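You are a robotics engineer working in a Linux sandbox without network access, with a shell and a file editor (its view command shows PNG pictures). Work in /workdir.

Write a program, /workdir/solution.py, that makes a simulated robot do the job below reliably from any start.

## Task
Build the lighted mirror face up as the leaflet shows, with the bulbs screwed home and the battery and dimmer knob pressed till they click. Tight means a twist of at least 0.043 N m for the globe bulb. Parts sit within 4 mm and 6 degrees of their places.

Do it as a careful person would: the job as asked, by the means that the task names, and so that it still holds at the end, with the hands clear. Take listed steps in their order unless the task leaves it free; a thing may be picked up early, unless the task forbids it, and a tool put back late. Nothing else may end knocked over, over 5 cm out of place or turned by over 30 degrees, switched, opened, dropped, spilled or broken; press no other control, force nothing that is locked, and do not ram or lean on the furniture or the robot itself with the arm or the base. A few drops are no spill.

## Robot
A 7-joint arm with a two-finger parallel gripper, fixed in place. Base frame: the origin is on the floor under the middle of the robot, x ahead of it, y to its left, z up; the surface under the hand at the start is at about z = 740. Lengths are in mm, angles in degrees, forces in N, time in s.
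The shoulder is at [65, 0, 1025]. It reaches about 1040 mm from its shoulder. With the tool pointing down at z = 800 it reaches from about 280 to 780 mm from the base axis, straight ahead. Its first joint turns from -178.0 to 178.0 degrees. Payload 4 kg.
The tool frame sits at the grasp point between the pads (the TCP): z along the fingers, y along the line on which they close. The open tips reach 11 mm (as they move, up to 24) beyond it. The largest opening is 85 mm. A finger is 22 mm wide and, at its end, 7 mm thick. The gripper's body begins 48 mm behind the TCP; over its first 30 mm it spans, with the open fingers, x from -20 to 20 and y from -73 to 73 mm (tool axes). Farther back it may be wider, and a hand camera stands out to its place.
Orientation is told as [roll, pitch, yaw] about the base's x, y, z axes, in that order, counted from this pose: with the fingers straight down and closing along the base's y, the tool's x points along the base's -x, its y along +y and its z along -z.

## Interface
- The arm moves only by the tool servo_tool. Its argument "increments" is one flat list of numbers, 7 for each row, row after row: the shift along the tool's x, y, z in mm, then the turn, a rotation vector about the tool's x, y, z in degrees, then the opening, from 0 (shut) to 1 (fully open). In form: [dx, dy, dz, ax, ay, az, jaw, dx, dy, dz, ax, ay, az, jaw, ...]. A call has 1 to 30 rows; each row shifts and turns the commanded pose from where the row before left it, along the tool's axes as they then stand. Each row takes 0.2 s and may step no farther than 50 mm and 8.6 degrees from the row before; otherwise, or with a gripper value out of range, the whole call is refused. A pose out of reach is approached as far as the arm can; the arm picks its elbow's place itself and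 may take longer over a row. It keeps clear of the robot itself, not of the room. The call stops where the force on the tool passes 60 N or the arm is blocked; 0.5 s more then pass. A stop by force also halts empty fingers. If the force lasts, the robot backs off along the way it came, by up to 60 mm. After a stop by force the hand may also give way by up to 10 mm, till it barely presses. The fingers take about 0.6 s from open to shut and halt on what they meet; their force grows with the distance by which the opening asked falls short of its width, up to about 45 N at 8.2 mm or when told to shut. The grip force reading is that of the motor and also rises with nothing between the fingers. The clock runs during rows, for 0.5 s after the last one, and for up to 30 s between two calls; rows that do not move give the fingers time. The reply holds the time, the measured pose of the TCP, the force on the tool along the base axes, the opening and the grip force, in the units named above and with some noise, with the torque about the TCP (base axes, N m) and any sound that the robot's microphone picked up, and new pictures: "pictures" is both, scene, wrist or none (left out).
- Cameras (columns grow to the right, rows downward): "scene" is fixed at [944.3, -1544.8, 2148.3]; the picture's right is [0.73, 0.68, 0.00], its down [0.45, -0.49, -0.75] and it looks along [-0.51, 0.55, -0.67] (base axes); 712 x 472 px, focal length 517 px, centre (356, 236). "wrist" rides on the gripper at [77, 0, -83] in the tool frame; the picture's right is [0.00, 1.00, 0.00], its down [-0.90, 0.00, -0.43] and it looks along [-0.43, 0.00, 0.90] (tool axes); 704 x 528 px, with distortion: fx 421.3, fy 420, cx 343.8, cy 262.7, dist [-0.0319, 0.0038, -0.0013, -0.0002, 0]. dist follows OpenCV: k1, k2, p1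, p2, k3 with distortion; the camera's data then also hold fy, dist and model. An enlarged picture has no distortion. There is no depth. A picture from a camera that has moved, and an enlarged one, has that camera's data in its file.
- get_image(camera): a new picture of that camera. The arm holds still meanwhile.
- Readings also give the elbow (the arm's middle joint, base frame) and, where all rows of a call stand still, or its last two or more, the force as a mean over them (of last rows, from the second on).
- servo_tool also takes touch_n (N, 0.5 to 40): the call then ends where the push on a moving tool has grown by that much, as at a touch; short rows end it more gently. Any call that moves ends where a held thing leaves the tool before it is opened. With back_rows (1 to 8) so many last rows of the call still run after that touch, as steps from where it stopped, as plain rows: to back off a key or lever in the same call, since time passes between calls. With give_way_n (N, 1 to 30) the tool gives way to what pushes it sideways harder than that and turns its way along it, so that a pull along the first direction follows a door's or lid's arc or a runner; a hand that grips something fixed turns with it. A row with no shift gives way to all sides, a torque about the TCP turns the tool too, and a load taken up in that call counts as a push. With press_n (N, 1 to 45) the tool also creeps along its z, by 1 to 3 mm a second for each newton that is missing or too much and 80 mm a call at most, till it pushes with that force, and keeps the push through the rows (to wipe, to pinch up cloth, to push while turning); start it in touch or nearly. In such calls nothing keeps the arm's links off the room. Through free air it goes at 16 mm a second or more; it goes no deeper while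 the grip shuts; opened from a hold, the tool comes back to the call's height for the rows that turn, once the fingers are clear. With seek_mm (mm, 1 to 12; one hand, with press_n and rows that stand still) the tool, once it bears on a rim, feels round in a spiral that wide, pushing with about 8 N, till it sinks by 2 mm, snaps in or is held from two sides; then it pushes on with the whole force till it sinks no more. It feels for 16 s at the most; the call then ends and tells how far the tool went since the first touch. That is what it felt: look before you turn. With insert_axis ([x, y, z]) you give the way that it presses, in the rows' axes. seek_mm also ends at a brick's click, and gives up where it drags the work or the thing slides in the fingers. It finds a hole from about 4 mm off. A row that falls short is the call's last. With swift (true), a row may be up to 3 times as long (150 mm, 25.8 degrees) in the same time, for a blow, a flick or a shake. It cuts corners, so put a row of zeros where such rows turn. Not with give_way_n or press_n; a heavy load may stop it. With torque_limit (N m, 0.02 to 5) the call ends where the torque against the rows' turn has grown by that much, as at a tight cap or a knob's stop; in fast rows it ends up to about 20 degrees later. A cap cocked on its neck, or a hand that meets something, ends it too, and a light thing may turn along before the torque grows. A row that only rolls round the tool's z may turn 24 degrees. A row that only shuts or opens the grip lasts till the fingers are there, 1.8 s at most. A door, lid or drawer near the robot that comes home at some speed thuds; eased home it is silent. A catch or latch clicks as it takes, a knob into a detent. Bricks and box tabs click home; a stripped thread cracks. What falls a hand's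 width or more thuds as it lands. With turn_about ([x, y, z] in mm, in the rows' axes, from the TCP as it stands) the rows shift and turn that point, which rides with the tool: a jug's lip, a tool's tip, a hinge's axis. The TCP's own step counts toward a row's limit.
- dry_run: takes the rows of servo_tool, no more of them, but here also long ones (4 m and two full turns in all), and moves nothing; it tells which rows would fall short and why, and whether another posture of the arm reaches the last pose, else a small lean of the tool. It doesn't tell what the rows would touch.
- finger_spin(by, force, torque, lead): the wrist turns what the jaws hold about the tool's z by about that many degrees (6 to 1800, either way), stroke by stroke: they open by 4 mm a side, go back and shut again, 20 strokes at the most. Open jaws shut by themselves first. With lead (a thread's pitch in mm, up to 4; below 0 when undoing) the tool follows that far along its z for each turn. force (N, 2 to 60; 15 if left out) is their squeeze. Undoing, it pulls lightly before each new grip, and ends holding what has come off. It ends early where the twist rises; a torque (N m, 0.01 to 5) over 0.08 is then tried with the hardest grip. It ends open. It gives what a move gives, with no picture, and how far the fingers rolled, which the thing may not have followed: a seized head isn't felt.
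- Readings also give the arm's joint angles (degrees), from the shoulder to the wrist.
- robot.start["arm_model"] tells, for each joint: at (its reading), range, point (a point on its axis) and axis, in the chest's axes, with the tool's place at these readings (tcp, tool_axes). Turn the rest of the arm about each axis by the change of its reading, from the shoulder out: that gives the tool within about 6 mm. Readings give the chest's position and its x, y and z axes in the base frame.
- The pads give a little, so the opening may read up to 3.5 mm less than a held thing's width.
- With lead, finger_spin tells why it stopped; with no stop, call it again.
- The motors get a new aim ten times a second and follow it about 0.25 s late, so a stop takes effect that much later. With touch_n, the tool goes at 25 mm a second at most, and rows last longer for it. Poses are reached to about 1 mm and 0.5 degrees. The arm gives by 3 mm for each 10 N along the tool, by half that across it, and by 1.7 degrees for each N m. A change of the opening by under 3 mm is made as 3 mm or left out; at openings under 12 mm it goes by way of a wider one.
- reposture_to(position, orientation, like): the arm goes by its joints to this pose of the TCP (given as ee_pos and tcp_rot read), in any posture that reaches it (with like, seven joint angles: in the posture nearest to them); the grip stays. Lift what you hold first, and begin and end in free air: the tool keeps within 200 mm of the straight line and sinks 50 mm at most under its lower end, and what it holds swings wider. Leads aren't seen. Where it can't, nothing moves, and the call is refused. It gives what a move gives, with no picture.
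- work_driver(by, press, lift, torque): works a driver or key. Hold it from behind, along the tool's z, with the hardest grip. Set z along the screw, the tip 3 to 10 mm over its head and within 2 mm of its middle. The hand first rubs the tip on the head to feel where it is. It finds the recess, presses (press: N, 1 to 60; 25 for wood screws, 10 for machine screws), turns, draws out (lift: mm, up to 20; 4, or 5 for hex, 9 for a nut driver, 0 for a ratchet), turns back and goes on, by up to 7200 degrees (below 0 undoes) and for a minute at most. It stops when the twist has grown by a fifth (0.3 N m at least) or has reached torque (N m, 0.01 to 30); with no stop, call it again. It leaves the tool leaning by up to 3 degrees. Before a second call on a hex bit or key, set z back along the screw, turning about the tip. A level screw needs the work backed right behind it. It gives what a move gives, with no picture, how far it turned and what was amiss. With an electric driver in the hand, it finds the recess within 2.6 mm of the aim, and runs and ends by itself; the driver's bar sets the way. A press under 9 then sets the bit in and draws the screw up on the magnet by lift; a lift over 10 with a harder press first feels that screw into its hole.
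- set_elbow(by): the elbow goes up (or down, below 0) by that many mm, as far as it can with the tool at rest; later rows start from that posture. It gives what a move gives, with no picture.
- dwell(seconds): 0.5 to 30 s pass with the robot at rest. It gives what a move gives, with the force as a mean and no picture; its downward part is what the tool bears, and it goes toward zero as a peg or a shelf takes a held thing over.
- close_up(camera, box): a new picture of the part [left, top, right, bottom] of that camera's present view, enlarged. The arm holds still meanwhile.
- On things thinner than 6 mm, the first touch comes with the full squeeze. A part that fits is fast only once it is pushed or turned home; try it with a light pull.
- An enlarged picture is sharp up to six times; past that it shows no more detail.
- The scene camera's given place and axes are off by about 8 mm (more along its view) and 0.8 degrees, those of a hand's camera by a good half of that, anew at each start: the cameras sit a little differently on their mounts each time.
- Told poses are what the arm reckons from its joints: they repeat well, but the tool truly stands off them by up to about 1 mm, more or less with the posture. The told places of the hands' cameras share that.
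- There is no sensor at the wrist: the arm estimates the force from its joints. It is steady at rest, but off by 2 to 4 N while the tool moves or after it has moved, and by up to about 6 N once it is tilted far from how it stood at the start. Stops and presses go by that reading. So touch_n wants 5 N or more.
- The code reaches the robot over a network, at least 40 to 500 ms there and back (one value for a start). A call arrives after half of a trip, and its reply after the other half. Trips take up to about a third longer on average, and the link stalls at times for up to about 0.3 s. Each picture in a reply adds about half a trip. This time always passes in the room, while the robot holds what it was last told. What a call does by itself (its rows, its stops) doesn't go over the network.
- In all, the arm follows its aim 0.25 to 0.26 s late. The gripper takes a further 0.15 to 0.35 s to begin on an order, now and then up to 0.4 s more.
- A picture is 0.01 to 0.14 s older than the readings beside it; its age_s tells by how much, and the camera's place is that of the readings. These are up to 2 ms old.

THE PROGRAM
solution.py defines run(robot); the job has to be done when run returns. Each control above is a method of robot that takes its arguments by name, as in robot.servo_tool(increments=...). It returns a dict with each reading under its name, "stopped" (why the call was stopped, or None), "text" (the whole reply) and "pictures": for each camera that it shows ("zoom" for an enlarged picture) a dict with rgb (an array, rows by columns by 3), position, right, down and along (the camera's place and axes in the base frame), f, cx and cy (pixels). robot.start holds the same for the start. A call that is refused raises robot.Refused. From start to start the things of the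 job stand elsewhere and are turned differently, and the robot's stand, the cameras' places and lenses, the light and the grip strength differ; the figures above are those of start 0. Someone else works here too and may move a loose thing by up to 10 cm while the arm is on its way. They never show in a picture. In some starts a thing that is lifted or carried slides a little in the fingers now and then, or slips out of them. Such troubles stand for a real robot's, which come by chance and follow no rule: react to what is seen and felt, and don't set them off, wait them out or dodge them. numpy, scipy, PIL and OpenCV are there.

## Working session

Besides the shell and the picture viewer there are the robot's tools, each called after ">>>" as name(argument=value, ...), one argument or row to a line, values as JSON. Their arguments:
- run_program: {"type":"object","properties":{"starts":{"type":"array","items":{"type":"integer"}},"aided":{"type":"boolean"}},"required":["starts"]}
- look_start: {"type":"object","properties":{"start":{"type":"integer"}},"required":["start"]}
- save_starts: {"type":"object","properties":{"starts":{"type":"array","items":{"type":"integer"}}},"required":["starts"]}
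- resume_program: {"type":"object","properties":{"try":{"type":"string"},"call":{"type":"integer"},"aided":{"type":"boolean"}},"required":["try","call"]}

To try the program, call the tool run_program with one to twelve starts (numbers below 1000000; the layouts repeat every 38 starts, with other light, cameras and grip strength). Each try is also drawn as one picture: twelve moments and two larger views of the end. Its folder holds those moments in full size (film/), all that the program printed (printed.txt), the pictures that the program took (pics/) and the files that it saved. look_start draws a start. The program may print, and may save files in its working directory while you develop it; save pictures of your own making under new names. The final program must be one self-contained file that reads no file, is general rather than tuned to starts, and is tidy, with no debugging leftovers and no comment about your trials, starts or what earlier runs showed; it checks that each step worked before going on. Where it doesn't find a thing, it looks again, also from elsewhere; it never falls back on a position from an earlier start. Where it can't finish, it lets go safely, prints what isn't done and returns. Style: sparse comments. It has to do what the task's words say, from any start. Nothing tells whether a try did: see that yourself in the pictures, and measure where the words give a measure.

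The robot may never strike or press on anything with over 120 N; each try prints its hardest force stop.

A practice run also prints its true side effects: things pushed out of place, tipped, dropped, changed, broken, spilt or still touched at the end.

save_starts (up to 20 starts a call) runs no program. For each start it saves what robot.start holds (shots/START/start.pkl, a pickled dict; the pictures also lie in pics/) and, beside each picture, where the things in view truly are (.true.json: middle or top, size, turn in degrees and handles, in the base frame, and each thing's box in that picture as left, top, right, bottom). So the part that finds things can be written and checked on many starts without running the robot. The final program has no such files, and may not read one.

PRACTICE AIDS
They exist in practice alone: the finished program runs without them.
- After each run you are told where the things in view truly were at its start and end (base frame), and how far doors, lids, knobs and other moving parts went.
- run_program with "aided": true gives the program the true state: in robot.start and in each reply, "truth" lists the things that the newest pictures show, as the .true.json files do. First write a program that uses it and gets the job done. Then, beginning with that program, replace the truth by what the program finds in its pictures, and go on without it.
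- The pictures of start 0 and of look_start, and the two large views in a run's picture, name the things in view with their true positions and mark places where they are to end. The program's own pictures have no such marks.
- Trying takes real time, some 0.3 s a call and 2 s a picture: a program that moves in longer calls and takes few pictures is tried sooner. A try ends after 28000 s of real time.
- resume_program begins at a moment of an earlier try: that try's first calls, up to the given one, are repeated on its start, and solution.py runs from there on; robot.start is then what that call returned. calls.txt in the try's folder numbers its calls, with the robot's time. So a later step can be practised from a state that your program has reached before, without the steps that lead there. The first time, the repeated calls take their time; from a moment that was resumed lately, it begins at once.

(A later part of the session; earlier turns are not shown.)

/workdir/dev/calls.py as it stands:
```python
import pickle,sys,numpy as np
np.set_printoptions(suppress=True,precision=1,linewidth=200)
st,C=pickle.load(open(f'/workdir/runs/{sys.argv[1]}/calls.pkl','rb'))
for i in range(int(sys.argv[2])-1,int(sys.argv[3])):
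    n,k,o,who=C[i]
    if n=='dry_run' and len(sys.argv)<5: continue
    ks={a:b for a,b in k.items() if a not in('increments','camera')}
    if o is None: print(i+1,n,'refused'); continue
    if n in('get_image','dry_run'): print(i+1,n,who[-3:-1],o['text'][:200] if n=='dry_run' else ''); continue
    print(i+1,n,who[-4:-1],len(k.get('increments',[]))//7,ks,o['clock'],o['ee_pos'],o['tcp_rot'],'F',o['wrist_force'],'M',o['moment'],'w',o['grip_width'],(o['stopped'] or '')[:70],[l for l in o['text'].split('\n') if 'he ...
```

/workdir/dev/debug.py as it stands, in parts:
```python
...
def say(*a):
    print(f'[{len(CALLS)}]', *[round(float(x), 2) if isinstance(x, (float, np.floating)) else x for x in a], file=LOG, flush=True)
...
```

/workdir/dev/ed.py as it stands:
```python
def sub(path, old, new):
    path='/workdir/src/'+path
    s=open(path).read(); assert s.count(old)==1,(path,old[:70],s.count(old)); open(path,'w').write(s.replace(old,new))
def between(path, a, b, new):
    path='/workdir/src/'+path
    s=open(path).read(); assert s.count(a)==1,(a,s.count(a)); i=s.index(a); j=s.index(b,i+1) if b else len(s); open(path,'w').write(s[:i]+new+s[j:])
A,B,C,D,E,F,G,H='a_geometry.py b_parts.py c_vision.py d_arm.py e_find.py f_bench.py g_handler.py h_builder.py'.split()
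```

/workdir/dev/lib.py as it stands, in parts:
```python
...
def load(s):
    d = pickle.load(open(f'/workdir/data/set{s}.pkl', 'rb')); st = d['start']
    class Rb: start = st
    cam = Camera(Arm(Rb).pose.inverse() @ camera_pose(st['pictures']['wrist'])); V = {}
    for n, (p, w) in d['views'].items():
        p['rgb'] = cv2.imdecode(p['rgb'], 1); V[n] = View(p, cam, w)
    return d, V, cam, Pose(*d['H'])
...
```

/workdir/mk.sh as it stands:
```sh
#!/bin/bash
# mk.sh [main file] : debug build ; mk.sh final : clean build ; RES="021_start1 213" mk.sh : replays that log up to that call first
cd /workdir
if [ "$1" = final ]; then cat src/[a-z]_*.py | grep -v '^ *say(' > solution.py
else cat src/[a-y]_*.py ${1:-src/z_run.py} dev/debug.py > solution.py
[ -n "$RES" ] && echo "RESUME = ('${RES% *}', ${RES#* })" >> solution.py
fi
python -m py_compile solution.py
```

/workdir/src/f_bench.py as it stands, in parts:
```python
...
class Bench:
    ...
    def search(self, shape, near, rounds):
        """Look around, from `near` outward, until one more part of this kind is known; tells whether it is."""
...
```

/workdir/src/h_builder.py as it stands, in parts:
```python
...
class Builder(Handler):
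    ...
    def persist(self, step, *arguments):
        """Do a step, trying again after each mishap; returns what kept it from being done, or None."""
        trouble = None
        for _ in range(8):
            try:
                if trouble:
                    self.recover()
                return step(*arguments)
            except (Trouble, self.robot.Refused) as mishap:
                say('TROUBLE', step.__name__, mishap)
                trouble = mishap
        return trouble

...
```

View /workdir/runs/035_start86/film.png

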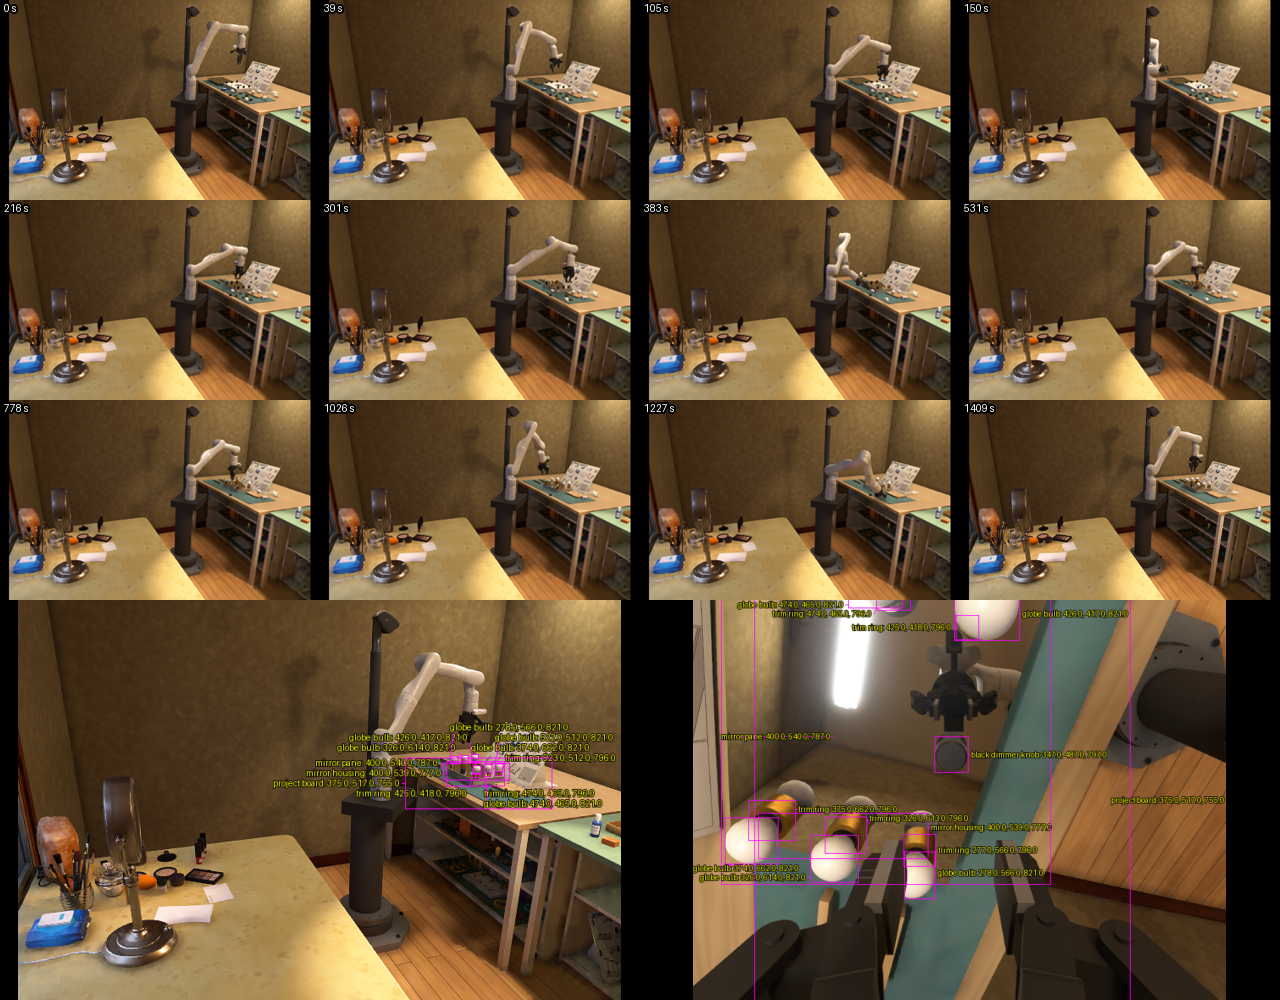

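```bash
cd /workdir; ls start0/pics shots/0/pics; python - <<'EOF'
import json
T=json.load(open('/workdir/shots/0/pics/000_wrist.true.json'))
T=T if isinstance(T,list) else T.get('things',T)
for t in T: print({k:v for k,v in t.items() if k not in('box',)})
EOF
```

```text
shots/0/pics:
000_scene.json
000_scene.png
000_scene.true.json
000_wrist.json
000_wrist.png
000_wrist.true.json

start0/pics:
000_scene.json
000_scene.png
000_wrist.json
000_wrist.png
{'name': 'mirror housing', 'centre': [330.0, 542.0, 777.0], 'size': [250.0, 190.0, 62.0], 'yaw': -45.0, 'tilt': 0, 'foot_top_z': [746.0, 808.0]}
{'name': 'mirror pane', 'centre': [103.0, 733.0, 771.0], 'size': [280.0, 220.0, 3.0], 'yaw': -45.0, 'tilt': 0, 'foot_top_z': [770.0, 773.0]}
{'name': 'trim ring', 'centre': [492.0, 151.0, 753.0], 'size': [35.0, 35.0, 14.0], 'yaw': -11.0, 'tilt': 0, 'foot_top_z': [746.0, 760.0]}
{'name': 'trim ring', 'centre': [428.0, 340.0, 753.0], 'size': [35.0, 35.0, 14.0], 'yaw': 18.0, 'tilt': 0, 'foot_top_z': [746.0, 760.0]}
{'name': 'trim ring', 'centre': [505.0, 232.0, 753.0], 'size': [35.0, 35.0, 14.0], 'yaw': 43.0, 'tilt': 0, 'foot_top_z': [746.0, 760.0]}
{'name': 'trim ring', 'centre': [327.0, 339.0, 753.0], 'size': [35.0, 35.0, 14.0], 'yaw': -105.0, 'tilt': 0, 'foot_top_z': [746.0, 760.0]}
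{'name': 'trim ring', 'centre': [429.0, 226.0, 753.0], 'size': [35.0, 35.0, 14.0], 'yaw': -78.0, 'tilt': 0, 'foot_top_z': [746.0, 760.0]}
{'name': 'trim ring', 'centre': [569.0, 250.0, 753.0], 'size': [35.0, 35.0, 14.0], 'yaw': -136.0, 'tilt': 0, 'foot_top_z': [746.0, 760.0]}
{'name': 'battery pack', 'centre': [217.0, 386.0, 754.0], 'size': [70.0, 45.0, 16.0], 'yaw': 179.0, 'tilt': 8, 'foot_top_z': [740.0, 768.0]}
{'name': 'globe bulb', 'centre': [460.0, 411.0, 775.0], 'size': [38.0, 38.0, 54.0], 'yaw': -45.0, 'tilt': 0, 'foot_top_z': [748.0, 802.0]}
{'name': 'globe bulb', 'centre': [510.0, 361.0, 775.0], 'size': [38.0, 38.0, 54.0], 'yaw': -45.0, 'tilt': 0, 'foot_top_z': [748.0, 802.0]}
{'name': 'globe bulb', 'centre': [559.0, 312.0, 775.0], 'size': [38.0, 38.0, 54.0], 'yaw': -45.0, 'tilt': 0, 'foot_top_z': [748.0, 802.0]}
{'name': 'globe bulb', 'centre': [592.0, 484.0, 756.0], 'size': [38.0, 38.0, 54.0], 'yaw': 76.0, 'tilt': 68, 'foot_top_z': [725.0, 786.0]}
{'name': 'globe bulb', 'centre': [559.0, 411.0, 775.0], 'size': [38.0, 38.0, 54.0], 'yaw': -45.0, 'tilt': 0, 'foot_top_z': [748.0, 802.0]}
{'name': 'globe bulb', 'centre': [655.0, 348.0, 762.0], 'size': [38.0, 38.0, 54.0], 'yaw': 24.0, 'tilt': 68, 'foot_top_z': [727.0, 796.0]}
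{'name': 'black dimmer knob', 'centre': [76.0, 518.0, 751.0], 'size': [26.0, 26.0, 16.0], 'yaw': -99.0, 'tilt': 16, 'foot_top_z': [739.0, 764.0]}
```

View /workdir/start0/pics/000_scene.png

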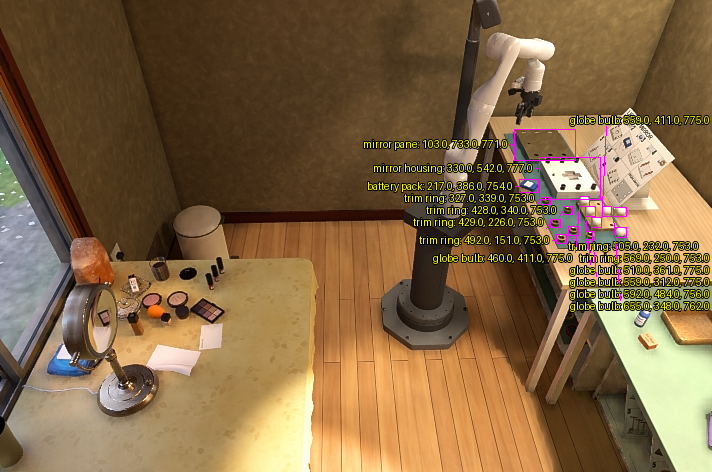

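```bash
cd /workdir; ls pics | head -40; ls runs | head -30; awk '/===== the battery/{f=1} /===== the pane/{f=0} f' runs/035_start88/log.txt | cut -c1-160 | grep -E "pick|in hand|seat"; awk '/===== the knob/{f=1} f' runs/035_start88/log.txt | cut -c1-160 | grep -E "pick|in hand|seat"
```

```text
002_start1
004_start0
005_start0
006_start0
007_start0
008_start0
009_start0
010_start0
011_start0
012_start0
013_start0
014_start0
015_start0
016_start0
017_start0
018_start0
019_start1
019_start24
019_start7
020_start22
020_start24
020_start33
021_start1
022_start1
023_start1
024_start1
024_start24
025_start1
026_start2
026_start22
[60] pick battery@[ 127 -174   15] t1/0 err[ 0.4 -0.4  1.3] yaw0.1 0.93 moved [ 0.78  0.41 -0.09] lean 0.0 jaw 60 roll -73.07 ease 49.57
[67] in hand battery@[ 56  10 121] t0/1 err[ 0.9 -0.6  0.5] yaw-0.3 [0.92 0.84] change [-1.47 -0.45  1.13] [-0.08  0.07  0.06]
[69] in hand battery@[ 0 10 81] t0/1 err[ 0.7 -1.4  0.2] yaw0.2 [0.92 0.84] change [-0.06 -0.01  0.07] [-0.02 -0.05  0.08]
[83] in seat battery@[ 0 11 37] t1/0 err[-0.4 -0.4  0.5] yaw0.8 0.83 0.83 [-0.3   0.81  0.59]
[405] pick knob@[-285 -193   11] t19/18 err[ 0.1 -0.1 -1.4] 0.78 moved [-0.63  0.11 -0.27] lean 0.0 jaw 41 roll -74.1 ease 90.27
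[412] in hand knob@[ 54 -60 130] t1/1 err[ 0.  -0.8  0.7] [0.76 0.61] change [ 0.83 -0.45 -1.62] [ 0.07 -0.36  0.  ]
[414] in hand knob@[  1 -75  95] t1/1 err[-0.5 -0.6  1.6] [0.83 0.63] change [ 0.08  0.03 -0.18] [-0.02  0.17  0.  ]
[424] in seat knob@[  1 -74  57] t0/0 err[ 0.  -0.9 -0.2] 0.76 0.76 [-0.11 -0.08 -0.19]
```

```bash
cd /workdir; cat > /tmp/v.py <<'EOF'
import pickle,cv2,numpy as np
st,C=pickle.load(open('/workdir/runs/035_start88/calls.pkl','rb'))
def im(i):
    i-=1
    while not (C[i][2] and C[i][2].get('pictures')): i-=1
    return cv2.imdecode(list(C[i][2]['pictures'].values())[0]['rgb'],1)[:,:,::-1]
ims=[im(i) for i in (60,67,83,405)]
cv2.imwrite('/tmp/a.png',np.vstack([np.hstack(ims[:2]),np.hstack(ims[2:])]))
EOF
python /tmp/v.py; ls runs/002_start1 runs/002_start1/pics 2>/dev/null | head -30; ls runs/004_start0/pics | head
```

```text
runs/002_start1:
pics

runs/002_start1/pics:
000_scene.json
000_scene.png
000_wrist.json
000_wrist.png
000_scene.json
000_scene.png
000_wrist.json
000_wrist.png
002_wrist.json
002_wrist.png
004_wrist.json
004_wrist.png
005_zoom.json
005_zoom.png
```

View /tmp/a.png

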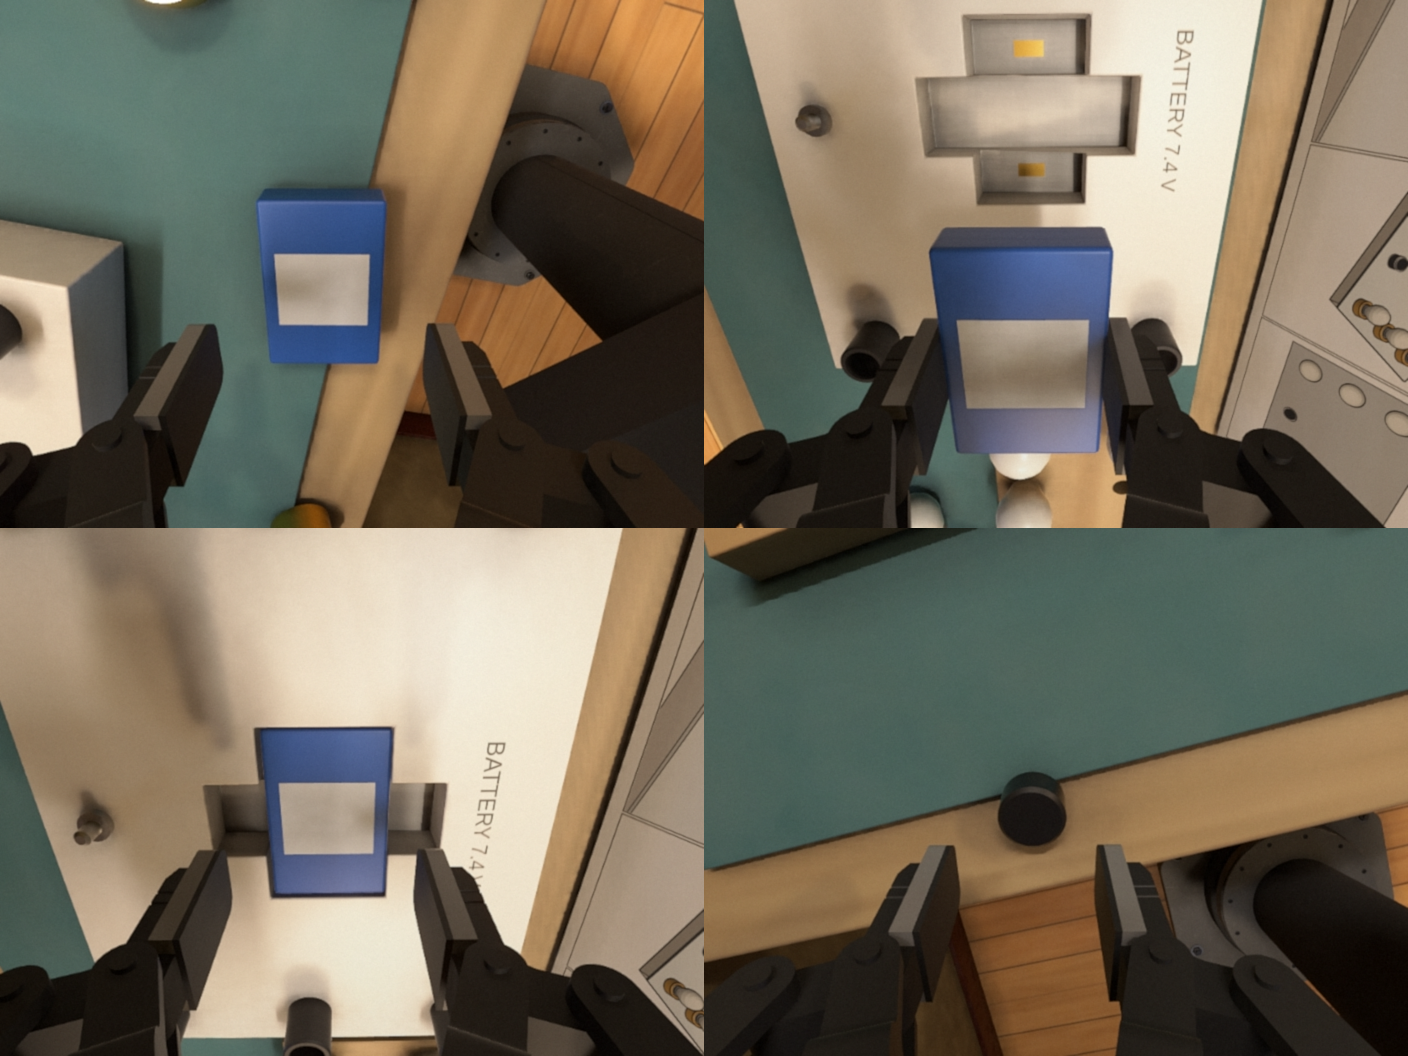

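```bash
cd /workdir; for d in runs/0{24,25,26,30,32,33,34,35}_start*; do [ -f $d/log.txt ] || continue; n=$(grep -c "=====" $d/log.txt); t=$(grep -E "slipped|left the|not where it was|has moved|thud|gone" $d/log.txt | cut -c1-70 | tr '\n' '|' | cut -c1-260); big=$(grep "in hand" $d/log.txt | python3 -c "
import sys,re
o=[]
for l in sys.stdin:
    m=re.search(r'in hand (\w+).*change \[([^\]]*)\] \[([^\]]*)\]',l)
    if m:
        c=[float(x) for x in m.group(2).split()]; r=[float(x) for x in m.group(3).split()]
        if max(map(abs,c))>2.8 or max(map(abs,r))>5: o.append(f'{m.group(1)}{max(map(abs,c)):.0f}/{max(map(abs,r)):.0f}')
print(' '.join(o))"); echo "$(basename $d) steps=$n :: $t :: $big"; done
```

```text
024_start1 steps=10 :: [45] STOPPED stopped in row 5: the held thing left the tool; the comma|[45] TROUBLE install stopped in row 5: the held thing left the tool; t| :: ring4/1
024_start24 steps=15 ::  :: 
025_start1 steps=0 ::  :: 
026_start2 steps=3 :: [325] TROUBLE fit_pane the knob is not where it was| :: 
026_start22 steps=3 ::  :: 
026_start33 steps=14 :: [286] TROUBLE fit_bulb the bulb has moved| :: 
026_start36 steps=3 ::  :: 
030_start0 steps=16 ::  :: 
030_start2 steps=14 :: [102] TROUBLE fit_pane the bulb is not where it was|[177] TROUBLE install the ring is not where it was| :: 
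030_start20 steps=3 :: [237] TROUBLE fit_pane the bulb is not where it was| :: 
030_start22 steps=16 ::  :: 
030_start24 steps=2 ::  :: 
030_start33 steps=15 ::  :: 
030_start36 steps=16 :: [124] TROUBLE install the ring is not where it was| :: 
030_start7 steps=15 ::  :: 
033_start22 steps=3 ::  :: 
033_start24 steps=3 ::  :: 
033_start31 steps=3 ::  :: 
033_start32 steps=3 ::  :: 
034_start0 steps=16 ::  :: 
034_start2 steps=16 ::  :: 
034_start20 steps=15 :: [497] TROUBLE fit_bulb the bulb is not where it was| :: ring4/1
034_start22 steps=16 :: [344] TROUBLE install the ring is not where it was| :: bulb4/0 bulb6/5 bulb5/16
034_start24 steps=16 :: [145] TROUBLE install the ring is not where it was| :: 
034_start33 steps=16 ::  :: bulb1/5
034_start35 steps=16 :: [145] TROUBLE install the ring is not where it was| :: 
034_start7 steps=16 ::  :: 
035_start77 steps=16 :: [143] TROUBLE install the ring is not where it was| :: 
035_start79 steps=16 ::  :: 
035_start80 steps=16 ::  :: 
035_start81 steps=16 ::  :: 
035_start82 steps=16 ::  :: 
035_start84 steps=16 :: [489] TROUBLE install the knob is not where it was| :: 
035_start85 steps=16 ::  :: bulb1/5 bulb0/6
035_start86 steps=16 ::  :: 
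035_start87 steps=16 ::  :: ring1/5 ring4/1
035_start88 steps=16 ::  :: 
035_start89 steps=16 ::  :: bulb1/7
035_start96 steps=16 :: [147] TROUBLE fit_pane the bulb is not where it was| :: 
```

```bash
cd /workdir; awk -F'[][]' '$2>=205 && $2<=245' runs/035_start84/log.txt | cut -c1-210 | grep -v -E "firm|track"; python dev/calls.py 035_start84 209 218 j | cut -c1-330
```

```text
[207] pick bulb@[185   2  44] t1/0 err[ 1.8 -0.8  0.8] 0.95 moved [1.55 0.74 0.15] lean 0.0 jaw 52.6 roll -45.8 ease 63.6
[210] gripped 37.4 [0.09 0.   9.17]
[214] in hand bulb@[-50  85 179] t5/6 err[ 0.6 -1.  -0.4] [0.74 0.67] change [-1.7  -0.29  0.63] [-4.63  0.55 -0.05]
[215] REACH ['out of reach, approached as far as the arm can: row 1 (row 1: joint 4 at its end (1 is at the shoulder); short by 11.0 mm and 1.0 degrees)']
[215] TROUBLE fit_bulb a pose was out of reach
[216] REACH ['out of reach, approached as far as the arm can: row 2 (row 2: joint 4 at its end (1 is at the shoulder); short by 10.0 mm and 0.0 degrees)']
[219] in hand bulb@[245  79 122] t2/2 err[ 0.6 -0.3  0.7] [0.72 0.64] change [ 0.15  0.07 -0.23] [-1.97 -0.26 -0.02]
[221] in hand bulb@[184  71  84] t4/0 err[ 0.2 -2.1 -0.3] [0.75 0.67] change [-0.31 -0.14  0.42] [3.43 2.77 0.  ]
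[224] lowered [-0.73 -0.35 11.22] True [0.8, 1.5, 0.1]
[226] PROBED [ 1.47 -1.15 11.82] True [-0.3, -0.9, 1.2]
[228] PROBED [-0.83  0.35 11.12] True [0.9, 0.3, -0.3]
[230] PROBED [-0.43 -1.35 10.72] True [-1.3, 2.7, 0.6]
[232] PROBED [ 0.17  1.15 12.22] True [-1.4, 1.4, 1.3]
[234] PROBED [ 1.97  0.25 12.82] True [0.3, 2.1, -0.1]
[236] PROBED [-0.83 -0.75 10.92] True [0.0, -1.4, 0.8]
[237] STOPPED stopped in row 10: it sank and bears again, or is held from two sides; the commanded pose is now the measured one
[237] SOUGHT [-1.33 -1.75 -0.58] stopped in row 10: it sank and bears again, or is held from two sides; the commanded pose is now the measured one
[244] inspected bulb@[184  70  42] t0/0 err[-0.1 -1.  -1.2]
209 servo_tool ['fetch', 'pick', 'move'] 6 {'touch_n': 8} 316.7 [461.5, 409.8, 793.0] [0.0, 0.6, -179.9] F [0.6, 1.3, 0.6] M [-0.3, -0.04, 0.15] w 52.8  [] [37.7, 51.3, -15.0, 77.2, 15.2, 53.0, -56.3]
210 servo_tool ['pick', 'grip', 'stay'] 1 {} 317.9 [461.4, 410.4, 793.6] [-0.6, 0.6, -179.8] F [-0.1, 0.7, -0.2] M [0.01, -0.17, 0.06] w 37.4  [] [37.4, 51.1, -15.2, 77.6, 15.0, 52.3, -56.1]
211 servo_tool ['carry', 'follow', 'move'] 4 {} 319.3 [461.5, 410.1, 837.8] [-0.5, 0.6, -179.8] F [-0.2, 1.9, -1.5] M [-0.34, -0.01, -0.12] w 37.4  [] [36.6, 47.8, -17.0, 75.6, 14.9, 58.0, -55.8]
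212 dry_run ['bring', 'route'] every row is in reach
213 servo_tool ['carry', 'follow', 'move'] 24 {} 324.8 [353.2, 636.6, 928.7] [0.0, -0.3, -30.1] F [-0.8, 2.1, -1.6] M [-0.21, -0.15, -0.01] w 37.4  [] [63.2, 70.8, -37.3, 8.5, 36.2, 102.5, 81.5]
214 get_image ['install', 'insert'] 
215 servo_tool ['carry', 'follow', 'move'] 2 {} 326.6 [336.3, 645.1, 912.2] [-1.2, 0.3, -30.3] F [1.2, 1.8, -1.5] M [-0.2, 0.0, -0.06] w 37.4  [] [66.0, 74.2, -37.0, 2.6, 36.2, 104.9, 81.9]
216 servo_tool ['persist', 'recover', 'move'] 3 {} 327.6 [335.0, 643.5, 920.4] [-1.2, 0.2, -30.3] F [0.6, 1.4, -0.3] M [-0.13, 0.15, -0.2] w 37.4  [] [66.5, 74.0, -36.8, 1.1, 36.2, 106.2, 82.4]
217 dry_run ['bring', 'route'] every row is in reach
218 servo_tool ['carry', 'follow', 'move'] 10 {} 330.6 [557.6, 424.1, 872.1] [-4.4, 0.6, -44.9] F [0.8, 2.8, -0.6] M [-0.47, 0.15, -0.04] w 37.4  [] [31.8, 63.9, -32.0, 37.3, 27.5, 87.9, 84.6]
```

```bash
cd /workdir; awk '/===== the pane/{f=1} /===== ring 1/{f=0} f' runs/035_start96/log.txt | grep -v -E "firm|track|in hand|found$" | cut -c1-150 | awk '{k=$0; sub(/^\[[0-9]+\] +/,"",k); if (k ~ /^grip -?[0-9]/) {g++; next} if (g) print "   (" g " grips tried)"; g=0; print}' | head -70
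```

```text
[67] ===== the pane 111.5
[73] pane pane@[-295  -26   33] t0/0 err[-0.1  0.   0.5] yaw-0.1 0.8 [-294.81  -25.65  -16.13]
   (8 grips tried)
[130] shift bulb@[153 137  19] t67
[135] inspected bulb@[153 136  18] t70/68 err[-0.1 -0.  -1. ]
[136] drag [110.     0.16   0.03] 10.0
[139] cupped [1.03 0.03 0.9 ] None [-0.5, -1.4, 4.1]
[140] dragged [-0.93 -0.39  5.93] None [0.2, -0.6, 0.3]
[147] found bulb@[184 139  19] t161/160 err[ 0.3 -0.7  0.4]
[147] TROUBLE fit_pane the bulb is not where it was
[154] pane pane@[-295  -26   33] t0/0 err[-0.2 -0.2  0.5] yaw-0.1 0.8 [-294.72  -25.79  -16.12]
   (8 grips tried)
[211] shift bulb@[184 139  19] t161
[216] inspected bulb@[184 139  19] t161/160 err[ 0.3 -0.6  0.7]
[219] pick bulb@[184 139  19] t159/160 err[-0.1  0.1  0.3] 0.7 moved [-0.43  0.22 -0.34] lean 158.0 jaw 52.6 roll -154.71 ease 90.19
[222] gripped 37.4 [-0.3  0.  14.8]
[235] inspected bulb@[ 316 -151   25] t67/68 err[ 0.2  0.1 -0.5]
[253] pane pane@[-294  -26   33] t0/0 err[-0.2 -0.6  0.5] yaw-0.0 0.8 [-294.41  -26.16  -16.13]
   (16 grips tried)
[367] pane plan -75 25
[371] pane edge 0.81 [-0.68  0.6  -0.58]
[374] carried True 2.7 [107.9, 80.2, -43.2, 68.2, 98.5, 114.8, 131.0] [-0.05  0.31 -0.26] [2.1, -2.7, -3.7]
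[375] carried True 2.7 [107.7, 70.2, -36.6, 69.9, 92.5, 110.3, 137.5] [ 1.33 -0.07  0.49] [2.1, -2.6, -4.9]
[376] carried True 2.7 [103.6, 68.0, -18.5, 127.3, 86.8, 99.0, 78.9] [0.84 0.44 0.29] [2.1, -2.9, -4.9]
[377] carried True 2.7 [103.8, 70.2, -18.0, 126.2, 87.3, 98.9, 77.9] [0.54 1.14 0.19] [2.1, -3.6, -4.3]
[378] carried True 2.7 [104.0, 72.2, -17.5, 125.2, 87.7, 98.8, 76.8] [0.24 0.64 0.39] [1.0, -5.0, -3.8]
[378] probe 0.39 [-0.36 -0.01  0.15] [0.24 0.64 0.39]
[390] pane pane@[-1  1 49] t0/0 err[-0.6 -0.7  0.2] yaw-0.4 0.56 [-0.53  0.76 -0.17]
```

```bash
cd /workdir; cat > /tmp/e.py <<'EOF'
exec(open('/workdir/dev/ed.py').read())
sub(H,"except (Trouble, self.robot.Refused) as mishap:\n                say('TROUBLE', step.__name__, mishap)","except (Trouble, self.robot.Refused, IndexError, ValueError) as mishap:\n                say('TROUBLE', step.__name__, repr(mishap), '' if isinstance(mishap, Trouble) else traceback.format_exc())")
EOF
python /tmp/e.py; ./mk.sh
```

```text
(no output)
```

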